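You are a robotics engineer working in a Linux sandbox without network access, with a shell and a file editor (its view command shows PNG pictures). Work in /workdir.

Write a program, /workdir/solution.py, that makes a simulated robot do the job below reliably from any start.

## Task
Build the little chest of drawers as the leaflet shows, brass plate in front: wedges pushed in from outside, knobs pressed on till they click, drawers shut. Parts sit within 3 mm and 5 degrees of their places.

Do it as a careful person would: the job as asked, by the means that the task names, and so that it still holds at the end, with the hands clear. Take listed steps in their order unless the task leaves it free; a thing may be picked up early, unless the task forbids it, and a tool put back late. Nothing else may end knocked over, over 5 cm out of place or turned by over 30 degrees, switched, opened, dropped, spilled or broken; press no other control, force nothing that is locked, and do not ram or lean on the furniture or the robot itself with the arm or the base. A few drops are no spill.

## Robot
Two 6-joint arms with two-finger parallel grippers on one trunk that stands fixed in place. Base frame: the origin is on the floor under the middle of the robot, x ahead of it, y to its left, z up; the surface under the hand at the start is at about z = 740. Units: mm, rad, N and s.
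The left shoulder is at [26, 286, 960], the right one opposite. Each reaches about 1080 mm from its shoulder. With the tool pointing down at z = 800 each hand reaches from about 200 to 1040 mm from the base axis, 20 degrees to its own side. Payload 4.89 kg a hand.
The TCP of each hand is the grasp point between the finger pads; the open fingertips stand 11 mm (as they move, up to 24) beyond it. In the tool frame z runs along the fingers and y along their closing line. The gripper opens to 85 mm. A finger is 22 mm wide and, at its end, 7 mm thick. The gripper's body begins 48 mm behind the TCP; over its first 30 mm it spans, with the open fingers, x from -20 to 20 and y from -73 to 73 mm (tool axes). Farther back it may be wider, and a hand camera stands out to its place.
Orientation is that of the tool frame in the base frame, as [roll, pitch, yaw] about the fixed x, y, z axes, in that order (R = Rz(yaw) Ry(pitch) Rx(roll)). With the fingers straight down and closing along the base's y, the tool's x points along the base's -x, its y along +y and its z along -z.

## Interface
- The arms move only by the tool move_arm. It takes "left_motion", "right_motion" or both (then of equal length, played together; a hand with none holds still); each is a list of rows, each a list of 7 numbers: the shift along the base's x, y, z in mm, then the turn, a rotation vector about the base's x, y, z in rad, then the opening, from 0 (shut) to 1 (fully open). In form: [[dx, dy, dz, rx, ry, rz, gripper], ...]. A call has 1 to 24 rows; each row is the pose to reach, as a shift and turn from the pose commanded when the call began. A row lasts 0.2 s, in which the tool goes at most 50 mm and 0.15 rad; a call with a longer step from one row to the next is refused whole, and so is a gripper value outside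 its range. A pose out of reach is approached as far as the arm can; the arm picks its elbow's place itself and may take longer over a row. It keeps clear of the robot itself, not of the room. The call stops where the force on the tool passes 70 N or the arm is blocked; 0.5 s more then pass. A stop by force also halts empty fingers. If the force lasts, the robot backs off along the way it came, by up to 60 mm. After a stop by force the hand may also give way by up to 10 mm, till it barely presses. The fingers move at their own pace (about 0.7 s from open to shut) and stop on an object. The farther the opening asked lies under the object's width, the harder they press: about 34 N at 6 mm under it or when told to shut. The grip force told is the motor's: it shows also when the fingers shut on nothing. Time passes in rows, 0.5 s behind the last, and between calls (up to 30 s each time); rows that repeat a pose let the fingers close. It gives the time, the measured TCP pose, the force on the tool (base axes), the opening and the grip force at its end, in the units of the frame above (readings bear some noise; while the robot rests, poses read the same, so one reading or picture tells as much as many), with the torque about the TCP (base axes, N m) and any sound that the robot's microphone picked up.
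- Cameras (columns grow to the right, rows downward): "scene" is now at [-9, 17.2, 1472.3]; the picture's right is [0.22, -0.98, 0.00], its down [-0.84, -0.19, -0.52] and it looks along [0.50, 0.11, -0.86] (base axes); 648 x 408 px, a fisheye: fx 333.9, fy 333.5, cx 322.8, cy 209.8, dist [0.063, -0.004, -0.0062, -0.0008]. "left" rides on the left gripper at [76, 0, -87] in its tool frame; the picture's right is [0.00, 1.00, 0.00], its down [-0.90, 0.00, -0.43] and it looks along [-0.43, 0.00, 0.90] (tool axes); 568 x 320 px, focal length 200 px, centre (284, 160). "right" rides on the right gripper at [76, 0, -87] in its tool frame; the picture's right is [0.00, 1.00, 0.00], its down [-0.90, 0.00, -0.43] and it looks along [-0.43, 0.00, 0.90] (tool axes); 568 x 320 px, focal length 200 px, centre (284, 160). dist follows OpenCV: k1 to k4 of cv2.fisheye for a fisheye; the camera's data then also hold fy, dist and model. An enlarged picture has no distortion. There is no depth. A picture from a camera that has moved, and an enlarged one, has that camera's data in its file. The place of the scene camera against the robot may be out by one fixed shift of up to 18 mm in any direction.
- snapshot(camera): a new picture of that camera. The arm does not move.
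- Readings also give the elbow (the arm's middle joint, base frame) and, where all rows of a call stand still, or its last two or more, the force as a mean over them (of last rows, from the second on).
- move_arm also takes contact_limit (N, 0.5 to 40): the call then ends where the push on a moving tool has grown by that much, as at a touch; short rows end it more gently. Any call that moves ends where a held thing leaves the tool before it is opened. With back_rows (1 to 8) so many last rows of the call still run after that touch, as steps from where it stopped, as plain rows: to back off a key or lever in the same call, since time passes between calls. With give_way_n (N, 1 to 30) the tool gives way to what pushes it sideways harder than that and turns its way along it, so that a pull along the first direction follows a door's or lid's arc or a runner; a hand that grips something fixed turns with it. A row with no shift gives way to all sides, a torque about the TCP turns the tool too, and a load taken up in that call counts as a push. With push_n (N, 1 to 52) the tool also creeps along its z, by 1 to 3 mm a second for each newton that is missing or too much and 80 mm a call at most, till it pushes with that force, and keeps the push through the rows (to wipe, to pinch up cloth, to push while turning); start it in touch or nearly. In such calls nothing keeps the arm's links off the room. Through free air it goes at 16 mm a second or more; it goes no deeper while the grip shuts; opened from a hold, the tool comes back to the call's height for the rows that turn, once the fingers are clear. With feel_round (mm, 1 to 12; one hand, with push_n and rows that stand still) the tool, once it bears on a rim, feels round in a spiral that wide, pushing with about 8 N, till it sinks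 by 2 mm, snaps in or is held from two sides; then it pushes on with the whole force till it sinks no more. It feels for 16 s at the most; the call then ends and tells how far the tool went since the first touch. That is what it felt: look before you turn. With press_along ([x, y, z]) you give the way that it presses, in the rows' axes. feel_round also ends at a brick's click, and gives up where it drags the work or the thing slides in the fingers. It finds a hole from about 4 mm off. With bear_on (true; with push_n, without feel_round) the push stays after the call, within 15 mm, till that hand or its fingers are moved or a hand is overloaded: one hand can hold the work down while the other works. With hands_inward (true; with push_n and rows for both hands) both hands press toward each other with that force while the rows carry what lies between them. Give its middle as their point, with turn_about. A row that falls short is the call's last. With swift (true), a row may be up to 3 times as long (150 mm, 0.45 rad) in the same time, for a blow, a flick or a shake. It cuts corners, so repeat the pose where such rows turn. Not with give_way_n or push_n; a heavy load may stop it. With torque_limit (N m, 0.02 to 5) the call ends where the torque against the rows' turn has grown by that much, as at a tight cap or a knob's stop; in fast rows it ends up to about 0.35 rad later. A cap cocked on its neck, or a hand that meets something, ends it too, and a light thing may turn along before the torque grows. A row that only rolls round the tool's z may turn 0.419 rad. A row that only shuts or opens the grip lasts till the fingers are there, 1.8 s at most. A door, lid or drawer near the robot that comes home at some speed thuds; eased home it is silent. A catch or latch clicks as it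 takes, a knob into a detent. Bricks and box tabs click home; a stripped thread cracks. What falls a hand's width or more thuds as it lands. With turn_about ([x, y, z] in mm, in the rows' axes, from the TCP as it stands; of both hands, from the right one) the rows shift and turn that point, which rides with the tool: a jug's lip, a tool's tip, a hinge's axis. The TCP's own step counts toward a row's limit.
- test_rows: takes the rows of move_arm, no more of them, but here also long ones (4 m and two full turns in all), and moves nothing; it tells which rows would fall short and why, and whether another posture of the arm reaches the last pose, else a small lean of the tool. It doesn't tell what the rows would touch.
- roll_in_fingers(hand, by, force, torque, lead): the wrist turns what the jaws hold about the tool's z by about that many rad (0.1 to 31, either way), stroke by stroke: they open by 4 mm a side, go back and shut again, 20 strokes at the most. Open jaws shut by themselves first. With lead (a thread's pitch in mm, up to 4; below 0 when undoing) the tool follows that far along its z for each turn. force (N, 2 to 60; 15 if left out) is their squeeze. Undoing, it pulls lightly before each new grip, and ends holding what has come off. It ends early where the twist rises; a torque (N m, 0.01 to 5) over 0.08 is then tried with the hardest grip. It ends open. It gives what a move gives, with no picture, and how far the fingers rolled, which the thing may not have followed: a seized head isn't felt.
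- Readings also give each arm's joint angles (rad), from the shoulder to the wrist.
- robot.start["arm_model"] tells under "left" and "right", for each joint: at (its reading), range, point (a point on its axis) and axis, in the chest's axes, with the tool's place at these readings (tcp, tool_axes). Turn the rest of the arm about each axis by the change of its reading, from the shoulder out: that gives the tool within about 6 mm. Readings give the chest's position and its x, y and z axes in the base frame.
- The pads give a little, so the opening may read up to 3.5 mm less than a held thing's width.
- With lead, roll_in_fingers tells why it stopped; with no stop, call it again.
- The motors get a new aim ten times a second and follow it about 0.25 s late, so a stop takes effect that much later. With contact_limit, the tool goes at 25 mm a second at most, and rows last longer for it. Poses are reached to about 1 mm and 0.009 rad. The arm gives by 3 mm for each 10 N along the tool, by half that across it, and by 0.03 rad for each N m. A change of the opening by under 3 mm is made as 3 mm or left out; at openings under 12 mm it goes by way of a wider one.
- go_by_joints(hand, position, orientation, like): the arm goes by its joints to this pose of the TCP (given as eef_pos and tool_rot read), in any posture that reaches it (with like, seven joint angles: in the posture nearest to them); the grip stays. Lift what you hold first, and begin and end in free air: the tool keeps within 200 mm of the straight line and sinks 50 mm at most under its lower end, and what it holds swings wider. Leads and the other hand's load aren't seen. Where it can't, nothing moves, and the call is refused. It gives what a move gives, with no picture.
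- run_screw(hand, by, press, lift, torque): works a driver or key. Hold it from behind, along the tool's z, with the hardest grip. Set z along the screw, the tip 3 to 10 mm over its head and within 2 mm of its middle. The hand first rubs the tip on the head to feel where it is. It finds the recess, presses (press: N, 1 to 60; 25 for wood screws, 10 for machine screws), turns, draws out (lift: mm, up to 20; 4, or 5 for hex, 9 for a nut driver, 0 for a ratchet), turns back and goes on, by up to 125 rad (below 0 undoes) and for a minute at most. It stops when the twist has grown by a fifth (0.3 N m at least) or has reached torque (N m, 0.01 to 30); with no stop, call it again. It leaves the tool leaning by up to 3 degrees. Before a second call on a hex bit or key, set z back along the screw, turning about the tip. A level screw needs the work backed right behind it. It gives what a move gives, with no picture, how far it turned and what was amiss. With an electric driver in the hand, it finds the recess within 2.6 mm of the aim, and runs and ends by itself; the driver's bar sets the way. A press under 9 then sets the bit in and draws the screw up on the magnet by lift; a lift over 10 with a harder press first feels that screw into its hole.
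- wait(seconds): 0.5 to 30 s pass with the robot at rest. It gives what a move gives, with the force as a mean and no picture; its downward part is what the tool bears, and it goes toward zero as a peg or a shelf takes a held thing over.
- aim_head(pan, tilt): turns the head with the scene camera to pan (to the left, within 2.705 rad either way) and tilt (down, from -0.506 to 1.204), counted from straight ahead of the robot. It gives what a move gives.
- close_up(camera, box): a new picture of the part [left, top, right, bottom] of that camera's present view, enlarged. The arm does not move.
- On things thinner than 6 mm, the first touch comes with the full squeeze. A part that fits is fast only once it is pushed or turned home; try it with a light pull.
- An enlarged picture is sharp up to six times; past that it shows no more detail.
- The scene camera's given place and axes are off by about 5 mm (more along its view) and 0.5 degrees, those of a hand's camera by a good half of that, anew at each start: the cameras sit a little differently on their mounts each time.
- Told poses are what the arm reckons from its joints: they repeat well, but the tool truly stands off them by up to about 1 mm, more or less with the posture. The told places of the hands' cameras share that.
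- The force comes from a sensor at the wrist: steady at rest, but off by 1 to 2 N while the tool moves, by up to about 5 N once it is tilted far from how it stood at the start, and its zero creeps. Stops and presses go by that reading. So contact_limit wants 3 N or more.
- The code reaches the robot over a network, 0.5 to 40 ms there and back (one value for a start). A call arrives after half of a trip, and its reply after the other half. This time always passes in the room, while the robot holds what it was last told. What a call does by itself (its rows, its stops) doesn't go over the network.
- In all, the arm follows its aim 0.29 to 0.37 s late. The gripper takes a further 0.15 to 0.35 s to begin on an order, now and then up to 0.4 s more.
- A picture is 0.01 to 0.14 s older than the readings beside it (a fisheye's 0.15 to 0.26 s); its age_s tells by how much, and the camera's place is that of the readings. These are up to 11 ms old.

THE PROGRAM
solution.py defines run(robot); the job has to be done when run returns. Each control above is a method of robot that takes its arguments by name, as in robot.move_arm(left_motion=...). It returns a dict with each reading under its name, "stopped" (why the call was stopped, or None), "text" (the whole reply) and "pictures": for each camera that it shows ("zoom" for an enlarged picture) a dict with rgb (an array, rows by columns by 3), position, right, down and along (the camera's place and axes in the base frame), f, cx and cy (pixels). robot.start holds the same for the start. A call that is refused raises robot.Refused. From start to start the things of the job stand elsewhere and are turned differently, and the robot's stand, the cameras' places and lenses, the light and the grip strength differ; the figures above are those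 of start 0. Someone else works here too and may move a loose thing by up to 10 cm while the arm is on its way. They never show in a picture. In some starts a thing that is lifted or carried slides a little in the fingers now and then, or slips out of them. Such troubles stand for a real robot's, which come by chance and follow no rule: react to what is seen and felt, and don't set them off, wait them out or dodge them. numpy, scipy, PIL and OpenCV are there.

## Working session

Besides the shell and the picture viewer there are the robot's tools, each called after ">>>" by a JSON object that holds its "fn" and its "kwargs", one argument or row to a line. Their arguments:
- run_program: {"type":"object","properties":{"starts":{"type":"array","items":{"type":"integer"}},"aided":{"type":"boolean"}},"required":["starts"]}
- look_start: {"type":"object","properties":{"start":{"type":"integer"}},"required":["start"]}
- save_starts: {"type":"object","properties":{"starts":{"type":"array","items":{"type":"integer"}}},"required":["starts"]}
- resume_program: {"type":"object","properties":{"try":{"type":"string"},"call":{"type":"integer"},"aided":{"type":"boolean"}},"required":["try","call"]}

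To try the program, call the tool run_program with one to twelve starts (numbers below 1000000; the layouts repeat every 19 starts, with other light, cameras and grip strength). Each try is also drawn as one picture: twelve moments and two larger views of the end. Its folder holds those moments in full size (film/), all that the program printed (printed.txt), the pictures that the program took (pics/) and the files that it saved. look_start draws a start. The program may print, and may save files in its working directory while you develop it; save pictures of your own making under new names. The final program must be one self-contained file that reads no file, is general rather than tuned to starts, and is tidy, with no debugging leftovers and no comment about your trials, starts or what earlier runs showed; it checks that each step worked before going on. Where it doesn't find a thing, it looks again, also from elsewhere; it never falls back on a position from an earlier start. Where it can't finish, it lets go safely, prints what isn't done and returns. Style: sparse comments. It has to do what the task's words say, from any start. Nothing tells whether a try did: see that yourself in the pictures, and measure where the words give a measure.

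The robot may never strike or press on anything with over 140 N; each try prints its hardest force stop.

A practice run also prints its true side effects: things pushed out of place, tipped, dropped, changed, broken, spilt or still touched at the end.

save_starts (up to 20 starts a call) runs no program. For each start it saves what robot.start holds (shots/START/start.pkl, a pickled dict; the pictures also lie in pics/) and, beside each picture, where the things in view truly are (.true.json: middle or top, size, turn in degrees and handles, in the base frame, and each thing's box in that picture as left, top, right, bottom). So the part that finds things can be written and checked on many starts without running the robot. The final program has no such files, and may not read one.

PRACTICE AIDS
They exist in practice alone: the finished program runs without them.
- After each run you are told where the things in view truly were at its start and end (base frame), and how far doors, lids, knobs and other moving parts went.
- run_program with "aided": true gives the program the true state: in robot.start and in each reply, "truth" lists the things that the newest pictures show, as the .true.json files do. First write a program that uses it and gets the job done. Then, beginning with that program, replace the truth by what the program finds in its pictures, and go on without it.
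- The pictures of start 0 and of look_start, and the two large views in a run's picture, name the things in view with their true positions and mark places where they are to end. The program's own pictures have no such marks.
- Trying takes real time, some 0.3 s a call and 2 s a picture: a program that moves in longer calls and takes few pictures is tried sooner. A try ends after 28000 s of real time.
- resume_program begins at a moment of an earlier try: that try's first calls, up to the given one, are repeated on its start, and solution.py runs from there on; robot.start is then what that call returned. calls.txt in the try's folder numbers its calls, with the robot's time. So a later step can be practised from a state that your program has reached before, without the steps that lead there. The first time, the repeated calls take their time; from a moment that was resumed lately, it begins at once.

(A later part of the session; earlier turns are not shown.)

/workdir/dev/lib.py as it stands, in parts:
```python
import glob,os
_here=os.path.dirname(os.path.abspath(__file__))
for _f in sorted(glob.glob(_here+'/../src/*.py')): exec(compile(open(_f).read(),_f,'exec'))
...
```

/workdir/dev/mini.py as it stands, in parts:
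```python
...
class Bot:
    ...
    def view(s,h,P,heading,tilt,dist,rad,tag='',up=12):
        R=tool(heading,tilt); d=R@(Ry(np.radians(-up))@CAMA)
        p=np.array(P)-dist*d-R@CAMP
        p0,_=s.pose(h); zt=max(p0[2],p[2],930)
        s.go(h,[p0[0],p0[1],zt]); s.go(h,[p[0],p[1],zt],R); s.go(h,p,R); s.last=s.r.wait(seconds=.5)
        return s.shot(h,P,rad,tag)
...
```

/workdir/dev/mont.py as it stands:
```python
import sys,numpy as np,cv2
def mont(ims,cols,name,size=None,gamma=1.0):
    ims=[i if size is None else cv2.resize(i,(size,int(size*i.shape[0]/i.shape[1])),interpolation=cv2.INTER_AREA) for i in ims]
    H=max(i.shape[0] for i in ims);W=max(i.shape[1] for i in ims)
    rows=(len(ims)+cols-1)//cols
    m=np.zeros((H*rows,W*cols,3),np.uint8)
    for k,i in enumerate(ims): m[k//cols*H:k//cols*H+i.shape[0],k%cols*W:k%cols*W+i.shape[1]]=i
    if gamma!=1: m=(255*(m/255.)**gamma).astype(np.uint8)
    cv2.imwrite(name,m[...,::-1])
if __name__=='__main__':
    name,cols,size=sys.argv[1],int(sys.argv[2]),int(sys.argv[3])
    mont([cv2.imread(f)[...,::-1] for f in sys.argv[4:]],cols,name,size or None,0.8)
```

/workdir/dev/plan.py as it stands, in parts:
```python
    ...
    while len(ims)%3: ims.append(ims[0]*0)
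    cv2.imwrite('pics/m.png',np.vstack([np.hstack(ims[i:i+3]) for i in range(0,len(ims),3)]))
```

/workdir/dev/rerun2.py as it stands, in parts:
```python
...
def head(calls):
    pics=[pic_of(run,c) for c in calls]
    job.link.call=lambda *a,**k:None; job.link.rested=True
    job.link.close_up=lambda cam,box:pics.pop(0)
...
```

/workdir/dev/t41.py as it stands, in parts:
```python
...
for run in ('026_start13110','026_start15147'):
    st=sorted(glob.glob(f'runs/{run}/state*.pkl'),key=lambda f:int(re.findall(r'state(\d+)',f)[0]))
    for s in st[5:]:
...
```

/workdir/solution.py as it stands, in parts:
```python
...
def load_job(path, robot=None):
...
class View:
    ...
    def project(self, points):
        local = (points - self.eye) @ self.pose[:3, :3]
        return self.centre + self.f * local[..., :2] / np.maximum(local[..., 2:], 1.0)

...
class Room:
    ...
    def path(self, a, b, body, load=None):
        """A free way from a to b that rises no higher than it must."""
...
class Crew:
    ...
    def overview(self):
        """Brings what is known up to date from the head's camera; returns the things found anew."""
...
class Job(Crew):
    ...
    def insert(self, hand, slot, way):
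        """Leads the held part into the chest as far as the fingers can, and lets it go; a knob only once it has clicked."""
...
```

>>> {"fn": "run_program", "kwargs": {
  "starts": [0,1,4,6,9,12,14,17],
  "aided": true
}}

```text
start 0: the program ran to its end; ended at 657 s after 368 calls; force stops 0; side effects: none; picture: runs/035_start0/film.png
truly, at the start (base frame, mm): chest plinth middle [412.0, 33.0, 749.0], turned -99.0 degrees; left chest side middle [449.0, 305.0, 813.0], turned -83.0 degrees; right chest side middle [463.0, 186.0, 813.0], turned -83.0 degrees; chest partition middle [456.0, 245.0, 796.0], turned -83.0 degrees; chest backboard middle [537.0, 255.0, 789.0], turned -83.0 degrees; chest shelf middle [310.0, -328.0, 744.0], turned 169.0 degrees; chest shelf middle [464.0, -313.0, 744.0], turned -83.0 degrees; chest cover board middle [311.0, 260.0, 757.0], turned -89.0 degrees; tusk wedge middle [525.0, -20.0, 747.0], turned 161.0 degrees; tusk wedge middle [600.0, -97.0, 747.0], turned 114.0 degrees; small drawer middle [262.0, 7.0, 758.0], turned -69.0 degrees; small drawer middle [291.0, -164.0, 758.0], turned -120.0 degrees; small drawer middle [411.0, -118.0, 758.0], turned -104.0 degrees; small drawer middle [419.0, -222.0, 758.0], turned -96.0 degrees; drawer knob middle [636.0, -233.0, 763.0], turned -69.0 degrees; drawer knob middle [672.0, -219.0, 763.0], turned -69.0 degrees
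truly, at the end (base frame, mm): chest plinth middle [500.0, 20.0, 749.0], turned -100.0 degrees; left chest side middle [511.0, 83.0, 809.0], turned -100.0 degrees; right chest side middle [488.0, -43.0, 809.0], turned -100.0 degrees; chest partition middle [494.0, 21.0, 792.0], turned -100.0 degrees; chest backboard middle [613.0, 46.0, 753.0], turned -90.0 degrees; chest shelf middle [310.0, -328.0, 744.0], turned 169.0 degrees; chest shelf middle [464.0, -313.0, 744.0], turned -83.0 degrees; chest cover board middle [311.0, 260.0, 757.0], turned -89.0 degrees; tusk wedge middle [581.0, -46.0, 747.0], turned 155.0 degrees; tusk wedge middle [600.0, -97.0, 747.0], turned 114.0 degrees; small drawer middle [262.0, 7.0, 758.0], turned -69.0 degrees; small drawer middle [291.0, -164.0, 758.0], turned -120.0 degrees; small drawer middle [411.0, -118.0, 758.0], turned -104.0 degrees; small drawer middle [419.0, -222.0, 758.0], turned -96.0 degrees; drawer knob middle [636.0, -233.0, 763.0], turned -69.0 degrees; drawer knob middle [672.0, -219.0, 763.0], turned -69.0 degrees
Setback: the wedge is not where it was
Setback: the plinth slipped out of the left hand
Setback: the right side slipped out of the left hand
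Setback: the right side is not where it was
Setback: the right side is not where it was
Setback: the back slipped out of the left hand
Setback: there is no way to take the back
Setback: there is no way to take the back
Setback: there is no way to take the back
Setback: there is no way to take the back
Setback: there is no way to take the back
Setback: there is no way to take the back
Setback: there is no way to take the back
Not done: back, cover, wedge, wedge, shelf, shelf, drawer, drawer, drawer, drawer, knob, knob, knob, knob

start 1: the program ran to its end; ended at 1219 s after 714 calls; force stops 0; side effects: none; picture: runs/035_start1/film.png
truly, at the start (base frame, mm): chest plinth middle [692.0, 154.0, 749.0], turned 122.0 degrees; left chest side middle [924.0, 274.0, 813.0], turned -139.0 degrees; right chest side middle [834.0, 194.0, 813.0], turned -139.0 degrees; chest partition middle [879.0, 234.0, 796.0], turned -139.0 degrees; chest backboard middle [933.0, 173.0, 789.0], turned -139.0 degrees; chest shelf middle [378.0, 28.0, 744.0], turned -126.0 degrees; chest shelf middle [503.0, -130.0, 744.0], turned 137.0 degrees; chest cover board middle [864.0, 418.0, 757.0], turned 45.0 degrees; tusk wedge middle [729.0, -72.0, 747.0], turned -141.0 degrees; tusk wedge middle [676.0, -162.0, 747.0], turned 34.0 degrees; small drawer middle [525.0, 115.0, 758.0], turned -139.0 degrees; small drawer middle [485.0, 33.0, 758.0], turned -134.0 degrees; small drawer middle [629.0, 33.0, 758.0], turned -134.0 degrees; small drawer middle [600.0, -49.0, 758.0], turned -143.0 degrees; drawer knob middle [587.0, -183.0, 763.0], turned -145.0 degrees; drawer knob middle [609.0, -214.0, 763.0], turned -145.0 degrees
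truly, at the end (base frame, mm): chest plinth middle [680.0, 199.0, 749.0], turned -70.0 degrees; left chest side middle [659.0, 260.0, 809.0], turned -71.0 degrees; right chest side middle [702.0, 139.0, 809.0], turned -71.0 degrees; chest partition middle [734.0, 207.0, 805.0], turned -91.0 degrees; chest backboard middle [933.0, 173.0, 789.0], turned -139.0 degrees; chest shelf middle [378.0, 28.0, 744.0], turned -126.0 degrees; chest shelf middle [503.0, -130.0, 744.0], turned 137.0 degrees; chest cover board middle [864.0, 418.0, 757.0], turned 45.0 degrees; tusk wedge middle [729.0, -72.0, 747.0], turned -141.0 degrees; tusk wedge middle [676.0, -162.0, 747.0], turned 34.0 degrees; small drawer middle [525.0, 115.0, 758.0], turned -139.0 degrees; small drawer middle [485.0, 33.0, 758.0], turned -134.0 degrees; small drawer middle [629.0, 33.0, 758.0], turned -134.0 degrees; small drawer middle [600.0, -49.0, 758.0], turned -143.0 degrees; drawer knob middle [587.0, -183.0, 763.0], turned -145.0 degrees; drawer knob middle [556.0, -205.0, 763.0], turned -145.0 degrees
Setback: the partition slipped out of the left hand
Setback: no partition is to be seen
Setback: no partition is to be seen
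Setback: no partition is to be seen
Setback: no partition is to be seen
Setback: no partition is to be seen
Setback: no partition is to be seen
Setback: no partition is to be seen
Not done: partition, back, cover, wedge, wedge, shelf, shelf, drawer, drawer, drawer, drawer, knob, knob, knob, knob

start 4: the program ran to its end; ended at 1380 s after 698 calls; force stops 0; side effects: none; picture: runs/035_start4/film.png
truly, at the start (base frame, mm): chest plinth middle [737.0, -14.0, 749.0], turned 136.0 degrees; left chest side middle [860.0, 203.0, 813.0], turned -150.0 degrees; right chest side middle [756.0, 143.0, 813.0], turned -150.0 degrees; chest partition middle [808.0, 173.0, 796.0], turned -150.0 degrees; chest backboard middle [849.0, 102.0, 789.0], turned -150.0 degrees; chest shelf middle [517.0, 171.0, 744.0], turned 19.0 degrees; chest shelf middle [648.0, -261.0, 744.0], turned -145.0 degrees; chest cover board middle [733.0, 339.0, 757.0], turned 35.0 degrees; tusk wedge middle [722.0, -136.0, 747.0], turned -129.0 degrees; tusk wedge middle [565.0, -151.0, 747.0], turned -81.0 degrees; small drawer middle [591.0, 94.0, 758.0], turned -133.0 degrees; small drawer middle [457.0, 16.0, 758.0], turned -136.0 degrees; small drawer middle [608.0, -36.0, 758.0], turned -132.0 degrees; small drawer middle [459.0, -82.0, 758.0], turned -136.0 degrees; drawer knob middle [490.0, -175.0, 763.0], turned -121.0 degrees; drawer knob middle [534.0, -168.0, 747.0], turned 157.0 degrees
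truly, at the end (base frame, mm): chest plinth middle [680.0, -39.0, 749.0], turned -138.0 degrees; left chest side middle [727.0, 4.0, 809.0], turned -138.0 degrees; right chest side middle [557.0, 41.0, 768.0], turned 46.0 degrees; chest partition middle [808.0, 173.0, 796.0], turned -150.0 degrees; chest backboard middle [849.0, 102.0, 789.0], turned -150.0 degrees; chest shelf middle [517.0, 171.0, 744.0], turned 19.0 degrees; chest shelf middle [648.0, -261.0, 744.0], turned -145.0 degrees; chest cover board middle [733.0, 339.0, 757.0], turned 35.0 degrees; tusk wedge middle [722.0, -136.0, 747.0], turned -129.0 degrees; tusk wedge middle [565.0, -151.0, 747.0], turned -81.0 degrees; small drawer middle [591.0, 95.0, 758.0], turned -134.0 degrees; small drawer middle [455.0, 15.0, 758.0], turned -139.0 degrees; small drawer middle [345.0, -40.0, 758.0], turned -132.0 degrees; small drawer middle [459.0, -82.0, 758.0], turned -136.0 degrees; drawer knob middle [490.0, -175.0, 763.0], turned -121.0 degrees; drawer knob middle [534.0, -168.0, 747.0], turned 157.0 degrees
Setback: the right side slipped out of the left hand
Setback: the right side is not where it was
Setback: no right side is to be seen
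Setback: no right side is to be seen
Setback: no right side is to be seen
Setback: no right side is to be seen
Setback: no right side is to be seen
Setback: the right side is not where it was
Not done: right side, partition, back, cover, wedge, wedge, shelf, shelf, drawer, drawer, drawer, drawer, knob, knob, knob, knob

start 6: the program ran to its end; ended at 1359 s after 713 calls; force stops 0; side effects: none; picture: runs/035_start6/film.png
truly, at the start (base frame, mm): chest plinth middle [730.0, -6.0, 749.0], turned -42.0 degrees; left chest side middle [936.0, 132.0, 813.0], turned -128.0 degrees; right chest side middle [862.0, 38.0, 813.0], turned -128.0 degrees; chest partition middle [899.0, 85.0, 796.0], turned -128.0 degrees; chest backboard middle [963.0, 34.0, 789.0], turned -128.0 degrees; chest shelf middle [361.0, -207.0, 744.0], turned -155.0 degrees; chest shelf middle [434.0, -329.0, 744.0], turned -133.0 degrees; chest cover board middle [777.0, 223.0, 757.0], turned -127.0 degrees; tusk wedge middle [691.0, -283.0, 747.0], turned -126.0 degrees; tusk wedge middle [560.0, -260.0, 747.0], turned 96.0 degrees; small drawer middle [567.0, -57.0, 758.0], turned -128.0 degrees; small drawer middle [444.0, -66.0, 758.0], turned -152.0 degrees; small drawer middle [649.0, -155.0, 758.0], turned -104.0 degrees; small drawer middle [486.0, -193.0, 758.0], turned -131.0 degrees; drawer knob middle [531.0, -341.0, 763.0], turned -138.0 degrees; drawer knob middle [557.0, -369.0, 763.0], turned -138.0 degrees
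truly, at the end (base frame, mm): chest plinth middle [693.0, 21.0, 749.0], turned -70.0 degrees; left chest side middle [827.0, 139.0, 808.0], turned -121.0 degrees; right chest side middle [862.0, 38.0, 813.0], turned -128.0 degrees; chest partition middle [901.0, 83.0, 798.0], turned -128.0 degrees; chest backboard middle [963.0, 34.0, 789.0], turned -128.0 degrees; chest shelf middle [361.0, -207.0, 744.0], turned -155.0 degrees; chest shelf middle [434.0, -329.0, 744.0], turned -133.0 degrees; chest cover board middle [777.0, 223.0, 757.0], turned -127.0 degrees; tusk wedge middle [691.0, -283.0, 747.0], turned -126.0 degrees; tusk wedge middle [560.0, -260.0, 747.0], turned 96.0 degrees; small drawer middle [567.0, -57.0, 758.0], turned -128.0 degrees; small drawer middle [444.0, -66.0, 758.0], turned -152.0 degrees; small drawer middle [649.0, -155.0, 758.0], turned -104.0 degrees; small drawer middle [486.0, -193.0, 758.0], turned -131.0 degrees; drawer knob middle [531.0, -341.0, 763.0], turned -138.0 degrees; drawer knob middle [557.0, -369.0, 763.0], turned -138.0 degrees
Setback: the left side slipped out of the left hand
Setback: no left side is to be seen
Setback: no left side is to be seen
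Setback: no left side is to be seen
Setback: no left side is to be seen
Setback: no left side is to be seen
Setback: no left side is to be seen
Setback: no left side is to be seen
Not done: left side, right side, partition, back, cover, wedge, wedge, shelf, shelf, drawer, drawer, drawer, drawer, knob, knob, knob, knob

start 9: the program ran to its end; ended at 408 s after 224 calls; force stops 0; side effects: none; picture: runs/035_start9/film.png
truly, at the start (base frame, mm): chest plinth middle [718.0, 125.0, 749.0], turned 61.0 degrees; left chest side middle [956.0, 340.0, 813.0], turned -162.0 degrees; right chest side middle [842.0, 302.0, 813.0], turned -162.0 degrees; chest partition middle [899.0, 321.0, 796.0], turned -162.0 degrees; chest backboard middle [925.0, 244.0, 789.0], turned -162.0 degrees; chest shelf middle [351.0, -6.0, 744.0], turned 19.0 degrees; chest shelf middle [590.0, -252.0, 744.0], turned -38.0 degrees; chest cover board middle [770.0, 440.0, 757.0], turned -145.0 degrees; tusk wedge middle [642.0, -43.0, 747.0], turned 133.0 degrees; tusk wedge middle [599.0, -96.0, 747.0], turned -128.0 degrees; small drawer middle [512.0, 143.0, 758.0], turned -121.0 degrees; small drawer middle [440.0, 93.0, 758.0], turned -131.0 degrees; small drawer middle [577.0, 26.0, 758.0], turned -142.0 degrees; small drawer middle [491.0, -8.0, 758.0], turned -116.0 degrees; drawer knob middle [504.0, -154.0, 763.0], turned -121.0 degrees; drawer knob middle [537.0, -173.0, 763.0], turned -121.0 degrees
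truly, at the end (base frame, mm): chest plinth middle [680.0, 212.0, 749.0], turned -70.0 degrees; left chest side middle [659.0, 273.0, 809.0], turned -70.0 degrees; right chest side middle [767.0, 270.0, 766.0], turned 18.0 degrees; chest partition middle [899.0, 321.0, 796.0], turned -162.0 degrees; chest backboard middle [925.0, 244.0, 789.0], turned -162.0 degrees; chest shelf middle [351.0, -6.0, 744.0], turned 19.0 degrees; chest shelf middle [590.0, -252.0, 744.0], turned -38.0 degrees; chest cover board middle [770.0, 440.0, 757.0], turned -145.0 degrees; tusk wedge middle [642.0, -43.0, 747.0], turned 133.0 degrees; tusk wedge middle [599.0, -96.0, 747.0], turned -128.0 degrees; small drawer middle [512.0, 143.0, 758.0], turned -121.0 degrees; small drawer middle [440.0, 93.0, 758.0], turned -131.0 degrees; small drawer middle [577.0, 26.0, 758.0], turned -142.0 degrees; small drawer middle [491.0, -8.0, 758.0], turned -116.0 degrees; drawer knob middle [504.0, -154.0, 763.0], turned -121.0 degrees; drawer knob middle [537.0, -173.0, 763.0], turned -121.0 degrees
Setback: the right side slipped out of the left hand
Setback: there is no way to take the right side
Setback: there is no way to take the right side
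Setback: there is no way to take the right side
Setback: there is no way to take the right side
Setback: there is no way to take the right side
Setback: there is no way to take the right side
Setback: there is no way to take the right side
Not done: right side, partition, back, cover, wedge, wedge, shelf, shelf, drawer, drawer, drawer, drawer, knob, knob, knob, knob

start 12: the program ran to its end; ended at 304 s after 173 calls; force stops 0; side effects: none; picture: runs/035_start12/film.png
truly, at the start (base frame, mm): chest plinth middle [748.0, -104.0, 749.0], turned -56.0 degrees; left chest side middle [965.0, 136.0, 813.0], turned -143.0 degrees; right chest side middle [869.0, 64.0, 813.0], turned -143.0 degrees; chest partition middle [917.0, 100.0, 796.0], turned -143.0 degrees; chest backboard middle [966.0, 35.0, 789.0], turned -143.0 degrees; chest shelf middle [426.0, -259.0, 744.0], turned -61.0 degrees; chest shelf middle [595.0, -483.0, 744.0], turned -15.0 degrees; chest cover board middle [680.0, 128.0, 757.0], turned 18.0 degrees; tusk wedge middle [655.0, -212.0, 747.0], turned -136.0 degrees; tusk wedge middle [577.0, -300.0, 747.0], turned 69.0 degrees; small drawer middle [536.0, -9.0, 758.0], turned -134.0 degrees; small drawer middle [377.0, -138.0, 758.0], turned -143.0 degrees; small drawer middle [586.0, -169.0, 758.0], turned -153.0 degrees; small drawer middle [531.0, -228.0, 758.0], turned -141.0 degrees; drawer knob middle [498.0, -346.0, 763.0], turned -159.0 degrees; drawer knob middle [512.0, -382.0, 763.0], turned -159.0 degrees
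truly, at the end (base frame, mm): chest plinth middle [728.0, -40.0, 749.0], turned -137.0 degrees; left chest side middle [775.0, 3.0, 809.0], turned -137.0 degrees; right chest side middle [555.0, 71.0, 753.0], turned 18.0 degrees; chest partition middle [917.0, 100.0, 796.0], turned -143.0 degrees; chest backboard middle [966.0, 35.0, 789.0], turned -143.0 degrees; chest shelf middle [426.0, -259.0, 744.0], turned -61.0 degrees; chest shelf middle [595.0, -483.0, 744.0], turned -15.0 degrees; chest cover board middle [680.0, 128.0, 757.0], turned 18.0 degrees; tusk wedge middle [655.0, -212.0, 747.0], turned -136.0 degrees; tusk wedge middle [577.0, -300.0, 747.0], turned 69.0 degrees; small drawer middle [535.0, -11.0, 758.0], turned -132.0 degrees; small drawer middle [377.0, -138.0, 758.0], turned -143.0 degrees; small drawer middle [586.0, -169.0, 758.0], turned -153.0 degrees; small drawer middle [531.0, -228.0, 758.0], turned -141.0 degrees; drawer knob middle [498.0, -346.0, 763.0], turned -159.0 degrees; drawer knob middle [512.0, -382.0, 763.0], turned -159.0 degrees
Setback: the right side slipped out of the left hand
Setback: there is no way to take the right side
Setback: there is no way to take the right side
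Setback: there is no way to take the right side
Setback: there is no way to take the right side
Setback: there is no way to take the right side
Setback: there is no way to take the right side
Setback: there is no way to take the right side
Not done: right side, partition, back, cover, wedge, wedge, shelf, shelf, drawer, drawer, drawer, drawer, knob, knob, knob, knob

start 14: the program ran to its end; ended at 723 s after 402 calls; force stops 0; side effects: none; picture: runs/035_start14/film.png
truly, at the start (base frame, mm): chest plinth middle [405.0, 26.0, 749.0], turned 1.0 degrees; left chest side middle [436.0, 343.0, 813.0], turned -83.0 degrees; right chest side middle [449.0, 224.0, 813.0], turned -83.0 degrees; chest partition middle [442.0, 284.0, 796.0], turned -83.0 degrees; chest backboard middle [524.0, 293.0, 789.0], turned -83.0 degrees; chest shelf middle [278.0, -287.0, 744.0], turned 180.0 degrees; chest shelf middle [470.0, -251.0, 744.0], turned 167.0 degrees; chest cover board middle [299.0, 314.0, 757.0], turned -95.0 degrees; tusk wedge middle [546.0, -101.0, 747.0], turned -135.0 degrees; tusk wedge middle [697.0, -149.0, 747.0], turned 1.0 degrees; small drawer middle [277.0, -94.0, 758.0], turned -98.0 degrees; small drawer middle [264.0, -196.0, 758.0], turned -75.0 degrees; small drawer middle [428.0, -110.0, 758.0], turned -110.0 degrees; small drawer middle [367.0, -230.0, 758.0], turned -88.0 degrees; drawer knob middle [598.0, -290.0, 763.0], turned -60.0 degrees; drawer knob middle [666.0, -250.0, 746.0], turned 41.0 degrees
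truly, at the end (base frame, mm): chest plinth middle [500.0, 56.0, 749.0], turned -93.0 degrees; left chest side middle [504.0, 120.0, 809.0], turned -93.0 degrees; right chest side middle [497.0, -8.0, 809.0], turned -93.0 degrees; chest partition middle [495.0, 56.0, 792.0], turned 87.0 degrees; chest backboard middle [569.0, 313.0, 756.0], turned -86.0 degrees; chest shelf middle [278.0, -287.0, 744.0], turned 180.0 degrees; chest shelf middle [470.0, -251.0, 744.0], turned 167.0 degrees; chest cover board middle [299.0, 314.0, 757.0], turned -95.0 degrees; tusk wedge middle [546.0, -101.0, 747.0], turned -135.0 degrees; tusk wedge middle [697.0, -149.0, 747.0], turned 1.0 degrees; small drawer middle [277.0, -94.0, 758.0], turned -98.0 degrees; small drawer middle [264.0, -196.0, 758.0], turned -75.0 degrees; small drawer middle [428.0, -110.0, 758.0], turned -110.0 degrees; small drawer middle [367.0, -230.0, 758.0], turned -88.0 degrees; drawer knob middle [598.0, -290.0, 763.0], turned -60.0 degrees; drawer knob middle [666.0, -250.0, 746.0], turned 41.0 degrees
Setback: the right side slipped out of the left hand
Setback: the partition slipped out of the left hand
Setback: the back slipped out of the left hand
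Setback: there is no way to take the back
Setback: there is no way to take the back
Setback: there is no way to take the back
Setback: the back is not where it was
Setback: the back is not where it was
Setback: there is no way to take the back
Setback: there is no way to take the back
Not done: back, cover, wedge, wedge, shelf, shelf, drawer, drawer, drawer, drawer, knob, knob, knob, knob

start 17: the program ran to its end; ended at 597 s after 325 calls; force stops 0; side effects: none; picture: runs/035_start17/film.png
truly, at the start (base frame, mm): chest plinth middle [759.0, 0.0, 749.0], turned -20.0 degrees; left chest side middle [939.0, 273.0, 813.0], turned -117.0 degrees; right chest side middle [884.0, 166.0, 813.0], turned -117.0 degrees; chest partition middle [912.0, 219.0, 796.0], turned -117.0 degrees; chest backboard middle [984.0, 182.0, 789.0], turned -117.0 degrees; chest shelf middle [365.0, -88.0, 744.0], turned -35.0 degrees; chest shelf middle [660.0, -328.0, 744.0], turned -117.0 degrees; chest cover board middle [657.0, 200.0, 757.0], turned -145.0 degrees; tusk wedge middle [710.0, -177.0, 747.0], turned -135.0 degrees; tusk wedge middle [616.0, -201.0, 747.0], turned 18.0 degrees; small drawer middle [520.0, 7.0, 758.0], turned -134.0 degrees; small drawer middle [450.0, -40.0, 758.0], turned -128.0 degrees; small drawer middle [636.0, -82.0, 758.0], turned -136.0 degrees; small drawer middle [559.0, -122.0, 758.0], turned -121.0 degrees; drawer knob middle [498.0, -181.0, 763.0], turned -147.0 degrees; drawer knob middle [519.0, -213.0, 763.0], turned -147.0 degrees
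truly, at the end (base frame, mm): chest plinth middle [754.0, 43.0, 749.0], turned -122.0 degrees; left chest side middle [788.0, 97.0, 809.0], turned -122.0 degrees; right chest side middle [720.0, -11.0, 809.0], turned -122.0 degrees; chest partition middle [749.0, 46.0, 792.0], turned 58.0 degrees; chest backboard middle [855.0, 3.0, 743.0], turned -130.0 degrees; chest shelf middle [365.0, -88.0, 744.0], turned -35.0 degrees; chest shelf middle [660.0, -328.0, 744.0], turned -117.0 degrees; chest cover board middle [657.0, 200.0, 757.0], turned -145.0 degrees; tusk wedge middle [710.0, -177.0, 747.0], turned -135.0 degrees; tusk wedge middle [616.0, -201.0, 747.0], turned 18.0 degrees; small drawer middle [520.0, 7.0, 758.0], turned -134.0 degrees; small drawer middle [450.0, -40.0, 758.0], turned -128.0 degrees; small drawer middle [636.0, -82.0, 758.0], turned -136.0 degrees; small drawer middle [559.0, -122.0, 758.0], turned -121.0 degrees; drawer knob middle [498.0, -181.0, 763.0], turned -147.0 degrees; drawer knob middle [519.0, -213.0, 763.0], turned -147.0 degrees
Setback: the partition slipped out of the left hand
Setback: the partition is not where it was
Setback: the back slipped out of the left hand
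Setback: there is no way to take the back
Setback: there is no way to take the back
Setback: there is no way to take the back
Setback: there is no way to take the back
Setback: there is no way to take the back
Setback: there is no way to take the back
Setback: there is no way to take the back
Not done: back, cover, wedge, wedge, shelf, shelf, drawer, drawer, drawer, drawer, knob, knob, knob, knob
```

```bash
cd /workdir; cp final_034.py solution.py; grep -H DROP runs/035*/log.txt | sed 's/runs.035_//; s/.log.txt//'; cat > /tmp/t.py <<'EOF'
import glob,cv2,numpy as np,os,sys
sys.path.insert(0,'dev')
exec(open('dev/lib.py').read().replace('__file__',"'/workdir/dev/lib.py'"))
at={0:(613,46,753),1:(734,207,805),4:(557,41,768),6:(827,139,808),9:(767,270,766),12:(555,71,753),14:(569,313,756),17:(855,3,743)}
tiles=[]
for s,p in at.items():
    d=f'runs/035_start{s}'
    f=sorted(glob.glob(d+'/seen/*overview.jpg'))[-1]
    job=load_job(sorted(glob.glob(d+'/state*.pkl'),key=lambda f:int(f.split('state')[1][:-4]))[-1])
    u,v=job.head.view.project(np.array(p,float)); im=cv2.imread(f); k=im.shape[1]/job.head.view.size[0]
    t=cv2.getRectSubPix(im,(int(420*k),int(420*k)),(u*k,v*k)); t=cv2.resize(t,(450,450),interpolation=cv2.INTER_CUBIC)
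    cv2.putText(t,str(s),(5,25),0,.9,(0,255,255),2); tiles.append(t)
cv2.imwrite('pics/m.png',np.vstack([np.hstack(tiles[:4]),np.hstack(tiles[4:])]))
EOF
python3 /tmp/t.py
```

```text
start0:DROP right side row 0 from [424. 208. 844.]
start0:DROP back row 7 from [537.  22. 899.]
start1:DROP partition row 6 from [708. 204. 796.]
start12:DROP right side row 5 from [606.  94. 826.]
start14:DROP right side row 3 from [380. 227. 896.]
start14:DROP partition row 0 from [399. 299. 844.]
start14:DROP back row 1 from [524. 293. 900.]
start17:DROP partition row 7 from [595. 161. 826.]
start17:DROP back row 5 from [799.  36. 869.]
start4:DROP right side row 5 from [584.  10. 826.]
start6:DROP left side row 4 from [747. 147. 796.]
start9:DROP right side row 1 from [823. 281. 796.]
```

View /workdir/pics/m.png

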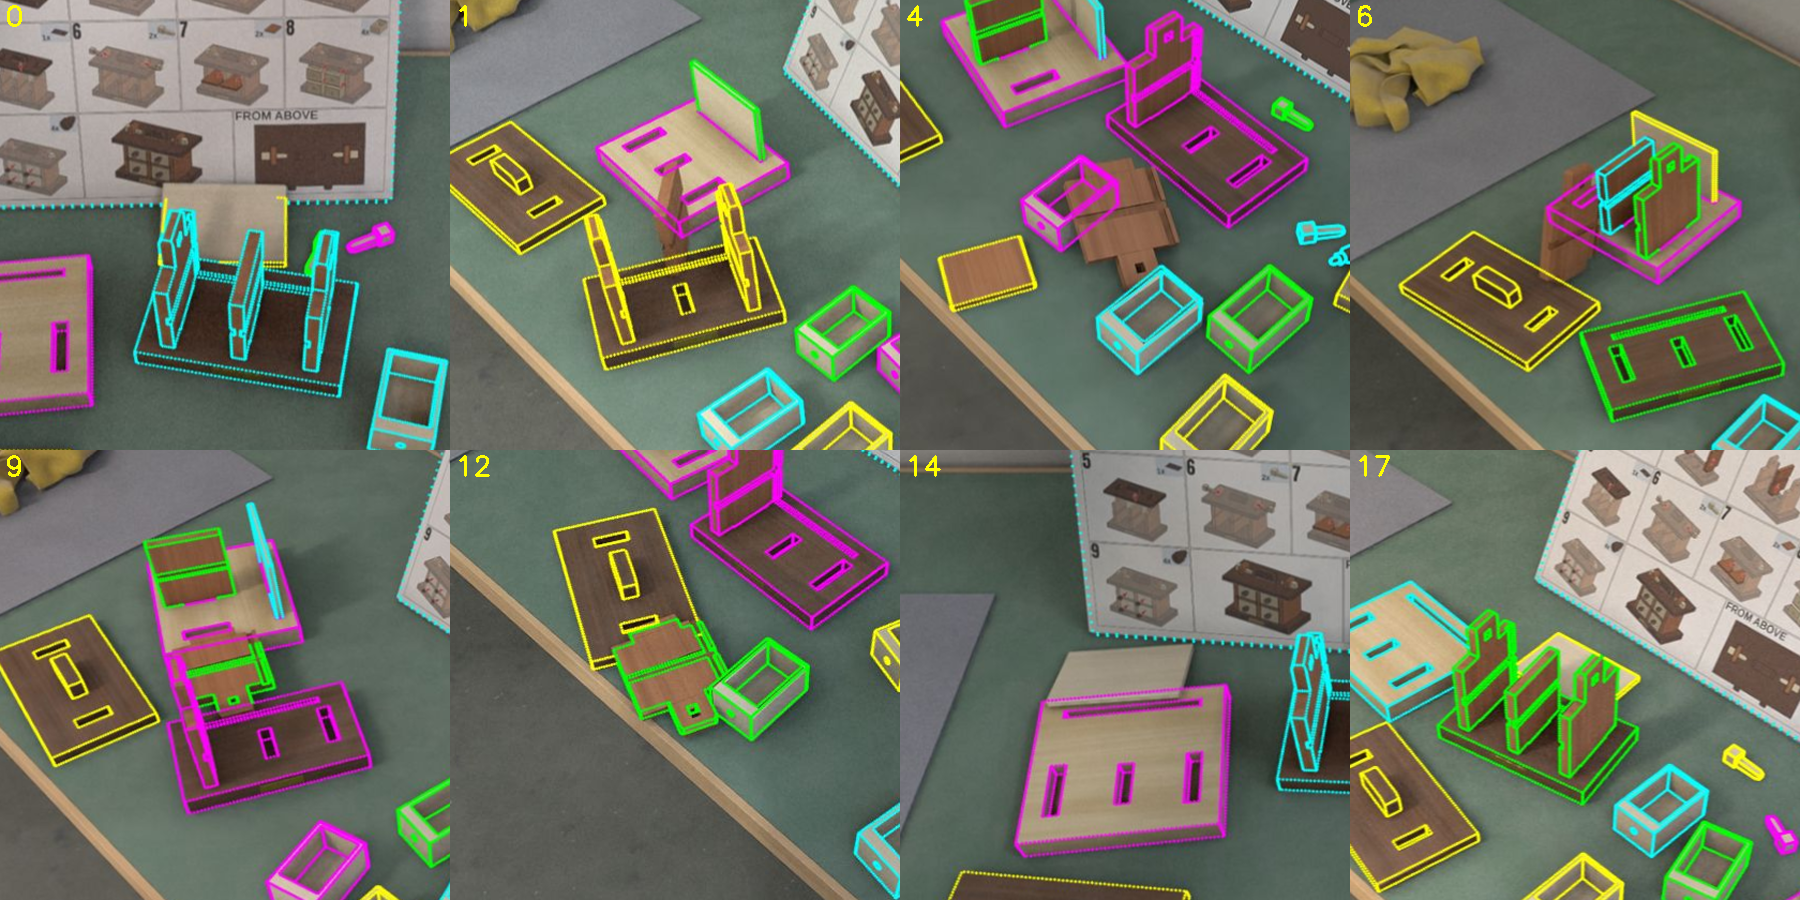

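```bash
cd /workdir; sed -n 75,226p src/d_vision.py; for s in 1 4 6 9 12; do echo == $s; ls runs/035_start$s/seen/*.jpg | xargs -n1 basename | tr '\n' ' ' | sed 's/.jpg//g' | cut -c1-900; ls runs/035_start$s/state* | xargs -n1 basename | tr '\n' ' '; echo; done
```

```text
def doubt_left(slopes):
    return np.trace(np.linalg.inv(slopes.T @ slopes + 0.1 * np.eye(6)))


class EdgeScan:
    """Contrast across a shape's edges in one view."""
    STEP = 0.5

    def __init__(self, view, shape, pose, others, spread):
        pixels, normals, self.jacobian = visible_edges(view, shape, pose, others)
        self.count = len(pixels)
        if not self.count:
            return
        self.reach = int(np.clip(np.linalg.norm(self.jacobian @ spread, axis=1).max() + 4, 5, 70) / self.STEP)
        self.offsets = np.arange(-self.reach, self.reach + 1) * self.STEP
        lines = pixels[:, None] + normals[:, None] * (np.arange(-self.reach - 2, self.reach + 3) * self.STEP)[:, None]
        aside = normals[:, None, ::-1] * [1, -1]
        tones = np.mean([view.sample(view.tone, lines + k * aside) for k in (-2, -1, 0, 1, 2)], axis=0)
        rise = tones[:, 4:] - tones[:, :-4]
        self.contrast = np.linalg.norm(rise, axis=2)
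        relative = ((rise / (tones[:, :-4] + rise / 2 + 25)) ** 2).sum(2)
        self.strength = relative / (relative + 0.12 ** 2)

    def score(self, steps, blur):
        """Summed edge strength after each of the steps."""
        stride = 1 + self.count // 200
        merit = cv2.GaussianBlur(self.strength[::stride], (0, 1), max(blur / self.STEP, 0.5))
        columns = (steps @ self.jacobian[::stride].T / self.STEP + self.reach).astype(np.float32)
        rows = np.broadcast_to(np.arange(len(merit), dtype=np.float32), columns.shape)
        return stride * cv2.remap(merit, columns, rows, cv2.INTER_NEAREST, borderMode=cv2.BORDER_REPLICATE).sum(1)

    def nearest(self, step, width):
        """For each point the offset and weight of the edge that best explains it after the step."""
        left, mid, right = self.contrast[:, :-2], self.contrast[:, 1:-1], self.contrast[:, 2:]
        peak = (mid > left) & (mid >= right)
        offsets = self.offsets[1:-1] + self.STEP * 0.5 * (right - left) / np.maximum(2 * mid - left - right, 1e-6) * peak
        miss = offsets - (self.jacobian @ step)[:, None]
        weight = peak * self.strength[:, 1:-1] * np.exp(-0.5 * (miss / width) ** 2)
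        best = np.arange(self.count), weight.argmax(1)
        return offsets[best], weight[best]


def leeway(shifts, turns, frame=np.eye(4), lever=np.zeros(3)):
    """Columns: how far a pose at the lever's end may be off along (mm) and about (degrees) the frame's axes."""
    axes = frame[:3, :3]
    return np.block([[axes * shifts, np.cross((axes * rad(turns)).T, lever).T], [np.zeros((3, 3)), axes * rad(turns)]])


CLOSE = leeway((2.5, 2.5, 2.5), (1, 1, 1))


class Fit:
    """The pose, near a guess, at which a shape's edges lie on those in the views."""

    def __init__(self, views, shape, guess, spread, others=(), search=True):
        self.pose, self.match, self.count, self.information = guess, 0.0, 0, np.zeros((6, 6))
        used = np.zeros(6)
        for stage in range(0 if search else 1, 3):
            scans = [EdgeScan(view, shape, self.pose, others, spread * (stage == 0)) for view in views]
            scans = [scan for scan in scans if scan.count]
            self.count = sum(scan.count for scan in scans)
            if self.count < 8:
                self.match = 0.0
                return
            change = self._search(scans, spread) if stage == 0 else np.zeros(6)
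            change = self._settle(scans, spread, used, change, (1.5, 1.0, 0.7)[stage])
            used += change
            self.pose = moved(self.pose, spread @ change)
        self.match = np.concatenate([scan.nearest(spread @ change, 1.0)[1] for scan in scans]).mean()

    @staticmethod
    def _search(scans, spread):
        random = np.random.default_rng(0)
        swing = np.median(np.concatenate([np.linalg.norm(scan.jacobian @ spread, axis=1) for scan in scans]))
        best = np.zeros((1, 6))
        for scale, count in ((1.0, 4000), (0.3, 2000), (0.12, 1000), (0.05, 600)):
            tries = best[random.integers(len(best), size=count)] + scale * random.uniform(-1, 1, (count, 6))
            tries = np.vstack([best, np.clip(tries, -1.1, 1.1)])
            scores = sum(scan.score(tries @ spread.T, max(0.12 * scale * swing, 0.5)) for scan in scans)
            best = tries[np.argsort(-scores * (1 - 0.01 * (tries ** 2).sum(1)))[:12]]
        return best[0]

    def _settle(self, scans, spread, used, change, width):
        jacobian = np.vstack([scan.jacobian for scan in scans])
        slopes = jacobian @ spread
        for _ in range(4):
            offsets, weights = map(np.concatenate, zip(*(scan.nearest(spread @ change, width) for scan in scans)))
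            weights = weights * 0.5
            change = np.linalg.solve(slopes.T @ (slopes * weights[:, None]) + 4 * np.eye(6),
                                     slopes.T @ (weights * offsets) - 4 * used)
        self.information = jacobian.T @ (jacobian * weights[:, None])
        return change


def calibrated(sightings, doubt, height):
    """The camera's offset from its told pose that makes several fits of one resting part agree.

    Returns that offset, the part's pose and the worst disagreement left. Sightings are (view, fit) pairs."""
    start = flattened(sightings[0][1].pose)
    start[2, 3] = sightings[0][1].pose[2, 3]

    def misses(change):
        offset, pose = moved(np.eye(4), change[:6]), moved(start, np.r_[change[6:9], 0, 0, change[9]])
        rows = [change[:6] / doubt, [(pose[2, 3] - height) / 0.3]]
        for view, fit in sightings:
            expected = view.pose @ inv(view.told @ offset) @ pose
            noise = np.linalg.inv(fit.information + 1e-3 * np.eye(6)) + np.diag([0.2] * 3 + [0.001] * 3) ** 2
            rows.append(np.linalg.solve(np.linalg.cholesky(noise), step_between(fit.pose, expected)))
        return np.concatenate(rows)

    change = least_squares(misses, np.zeros(10), x_scale=[1, 1, 1, 0.003, 0.003, 0.003, 1, 1, 1, 0.01]).x
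    return moved(np.eye(4), change[:6]), moved(start, np.r_[change[6:9], 0, 0, change[9]]), np.abs(misses(change)).max()


def reconciled(views, fits, guesses, spreads):
    """Poses of a part and of the chest that best explain their fits, keyed like these by (view, thing).

    All that view 1 shows may be off by one small step. The chest counts less, since its parts have play."""
    links, discord = {}, leeway((1.5, 1.5, 1.5), (0.4, 0.4, 0.4))
    for view, thing in itertools.product((0, 1), repeat=2):
        lever = np.eye(6)
        lever[:3, 3:] = np.cross(guesses[thing][:3, 3] - guesses[0][:3, 3], np.eye(3))
        own = [spread * (i == thing) for i, spread in enumerate(spreads)]
        links[view, thing] = np.hstack(own + [view * lever @ discord])
    normal, pull = 4 * np.eye(18), np.zeros(18)
    for (view, thing), fit in fits.items():
        weight = links[view, thing].T @ fit.information * views[view].pixel_size(guesses[0][:3, 3]) ** 2 * (4.0, 1.5)[thing]
        normal += weight @ links[view, thing]
        pull += weight @ step_between(guesses[thing], fit.pose)
    change = np.linalg.solve(normal, pull)
    return {key: moved(guesses[key[1]], link @ change) for key, link in links.items()}


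def flattened(pose):
    return shift(*pose[:3, 3]) @ turn(Z, heading_of(pose[:3, 0]))


def stitched(pictures, f=900.0):
    """One picture from several enlargements of the same camera's view."""
    spans = [(np.array([(0, 0), p['rgb'].shape[1::-1]]) - (p['cx'], p['cy'])) * f / p['f'] for p in pictures]
    low, high = np.min(spans, axis=(0, 1)), np.max(spans, axis=(0, 1))
    width, height = (high - low).astype(int)
    total, weight = np.zeros((height, width, 3), np.float32), np.full((height, width, 1), 1e-6, np.float32)
    for picture, span in zip(pictures, spans):
        scale = f / picture['f']
        warp = np.c_[np.eye(2) * scale, span[0] - low + (scale - 1) / 2]
        rows, columns = (np.minimum(np.arange(n), np.arange(n)[::-1]) for n in picture['rgb'].shape[:2])
        fade = cv2.warpAffine(np.minimum.outer(rows, columns).astype(np.float32), warp, (width, height))[..., None]
        total += fade * cv2.warpAffine(picture['rgb'], warp, (width, height), borderMode=cv2.BORDER_REPLICATE)
        weight += fade
    return {**pictures[0], 'rgb': (total / weight).astype(np.uint8), 'f': f, 'cx': -low[0], 'cy': -low[1]}

== 1
0008_overview 0011_calibrate 0014_calibrate 0017_calibrate 0020_calibrate 0025_calibrate 0028_calibrate 0031_calibrate 0034_calibrate 0037_inspect_wedge 0040_inspect_wedge 0046_inspect_plinth 0064_inspect_plinth 0068_inspect_left_side 0081_left_side_0 0081_left_side_1 0091_left_side_0 0091_left_side_1 0096_inspect_right_side 0110_right_side_0 0110_right_side_1 0120_right_side_0 0120_right_side_1 0124_inspect_partition 0142_overview 0145_in_chest 0148_hunt 0151_hunt 0155_hunt 0158_hunt 0161_hunt 0164_hunt 0167_hunt 0170_hunt 0173_hunt 0176_hunt 0179_hunt 0182_hunt 0185_hunt 0188_hunt 0191_hunt 0196_hunt 0199_hunt 0202_hunt 0206_hunt 0210_hunt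 0214_hunt 0217_hunt 0224_overview 0227_in_chest 0230_hunt 0233_hunt 0237_hunt 0240_hunt 0243_hunt 0246_hunt 0249_hunt 0252_hunt 0255_hunt 0258_hunt 0261_hunt 0264_hunt 0267_hunt 0270_hunt 0273_hunt 0278_hunt 0281_hunt 0284_hunt 0288_hunt 0292_hunt 02
state120.pkl state217.pkl state299.pkl state382.pkl state465.pkl state548.pkl state631.pkl state64.pkl state713.pkl state91.pkl 
== 4
0008_overview 0012_calibrate 0015_calibrate 0018_calibrate 0021_calibrate 0025_calibrate 0028_calibrate 0031_calibrate 0034_calibrate 0037_inspect_wedge 0040_inspect_wedge 0046_inspect_drawer 0060_inspect_drawer 0067_inspect_plinth 0084_inspect_plinth 0091_inspect_left_side 0105_left_side_0 0105_left_side_1 0115_left_side_0 0115_left_side_1 0120_inspect_right_side 0138_overview 0141_lost_right_side 0145_in_chest 0149_hunt 0152_hunt 0156_hunt 0159_hunt 0162_hunt 0165_hunt 0168_hunt 0172_hunt 0175_hunt 0180_hunt 0183_hunt 0186_hunt 0190_lost_right_side 0197_overview 0200_lost_right_side 0204_in_chest 0208_hunt 0211_hunt 0215_hunt 0219_hunt 0222_hunt 0225_hunt 0228_hunt 0232_hunt 0235_hunt 0240_hunt 0243_hunt 0246_hunt 0249_hunt 0253_hunt 0257_hunt 0261_hunt 0266_hunt 0269_hunt 0274_hunt 0277_hunt 0283_hunt 0286_hunt 0289_hunt 0296_overview 0299_lost_right_side 0303_in_chest 0307_hunt 0310_
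state115.pkl state186.pkl state289.pkl state388.pkl state482.pkl state576.pkl state671.pkl state690.pkl state84.pkl 
== 6
0008_overview 0011_calibrate 0014_calibrate 0017_calibrate 0020_calibrate 0025_calibrate 0028_calibrate 0031_calibrate 0034_calibrate 0037_inspect_wedge 0040_inspect_wedge 0044_inspect_plinth 0061_inspect_plinth 0068_inspect_left_side 0086_overview 0089_in_chest 0092_hunt 0095_hunt 0099_hunt 0102_hunt 0105_hunt 0108_hunt 0111_hunt 0114_hunt 0117_hunt 0120_hunt 0125_hunt 0130_hunt 0135_hunt 0140_hunt 0145_hunt 0148_hunt 0151_hunt 0155_hunt 0159_hunt 0162_hunt 0165_hunt 0169_hunt 0176_overview 0179_in_chest 0182_hunt 0185_hunt 0189_hunt 0192_hunt 0195_hunt 0198_hunt 0201_hunt 0204_hunt 0207_hunt 0210_hunt 0215_hunt 0220_hunt 0225_hunt 0230_hunt 0235_hunt 0238_hunt 0241_hunt 0245_hunt 0249_hunt 0252_hunt 0255_hunt 0259_hunt 0266_overview 0269_in_chest 0272_hunt 0275_hunt 0279_hunt 0283_hunt 0286_hunt 0289_hunt 0292_hunt 0295_hunt 0298_hunt 0301_hunt 0306_hunt 0311_hunt 0316_hunt 0321_hunt 0
state170.pkl state260.pkl state351.pkl state442.pkl state533.pkl state61.pkl state623.pkl state713.pkl 
== 9
0008_overview 0011_calibrate 0014_calibrate 0017_calibrate 0020_calibrate 0025_calibrate 0028_calibrate 0031_calibrate 0034_calibrate 0037_inspect_wedge 0043_inspect_plinth 0059_inspect_plinth 0063_inspect_left_side 0077_left_side_0 0077_left_side_1 0087_left_side_0 0087_left_side_1 0092_inspect_right_side 0110_overview 0113_lost_right_side 0116_in_chest 0119_hunt 0122_hunt 0129_overview 0132_lost_right_side 0135_in_chest 0138_hunt 0141_hunt 0148_overview 0151_lost_right_side 0154_in_chest 0157_hunt 0164_overview 0167_lost_right_side 0170_in_chest 0173_hunt 0180_overview 0183_lost_right_side 0186_in_chest 0189_hunt 0196_overview 0199_lost_right_side 0202_in_chest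 0205_hunt 0213_overview 0216_lost_right_side 0219_in_chest 0222_hunt 
state122.pkl state141.pkl state157.pkl state173.pkl state189.pkl state205.pkl state222.pkl state59.pkl state87.pkl 
== 12
0008_overview 0012_calibrate 0015_calibrate 0018_calibrate 0021_calibrate 0026_calibrate 0029_calibrate 0032_calibrate 0035_calibrate 0038_inspect_wedge 0041_inspect_wedge 0044_inspect_knob 0048_inspect_plinth 0062_inspect_plinth 0069_inspect_left_side 0079_left_side_0 0079_left_side_1 0087_left_side_0 0087_left_side_1 0091_inspect_right_side 0109_overview 0112_inspect_right_side 0119_overview 0122_inspect_right_side 0129_overview 0132_inspect_right_side 0139_overview 0142_inspect_right_side 0149_overview 0152_inspect_right_side 0159_overview 0162_inspect_right_side 0169_overview 0172_inspect_right_side 
state112.pkl state122.pkl state132.pkl state142.pkl state152.pkl state162.pkl state172.pkl state62.pkl state87.pkl 
```

```bash
cd /workdir && cmp solution.py final_034.py && echo same && wc -l solution.py src/* && ls
```

```text
same
  2181 solution.py
    87 src/a_base.py
   104 src/a_dev.py
   138 src/b_shapes.py
    85 src/c_parts.py
   226 src/d_vision.py
   330 src/e_find.py
   192 src/f_arm.py
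   198 src/g_hand.py
   178 src/h_grasp.py
   481 src/i_crew.py
   305 src/j_job.py
  4505 total
data
dev
final_024.py
final_027.py
final_034.py
pics
runs
shots
solution.py
src
src_v1
src_v10
src_v2
src_v3
src_v4
src_v5
src_v6
src_v7
src_v8
src_v9
start0
```

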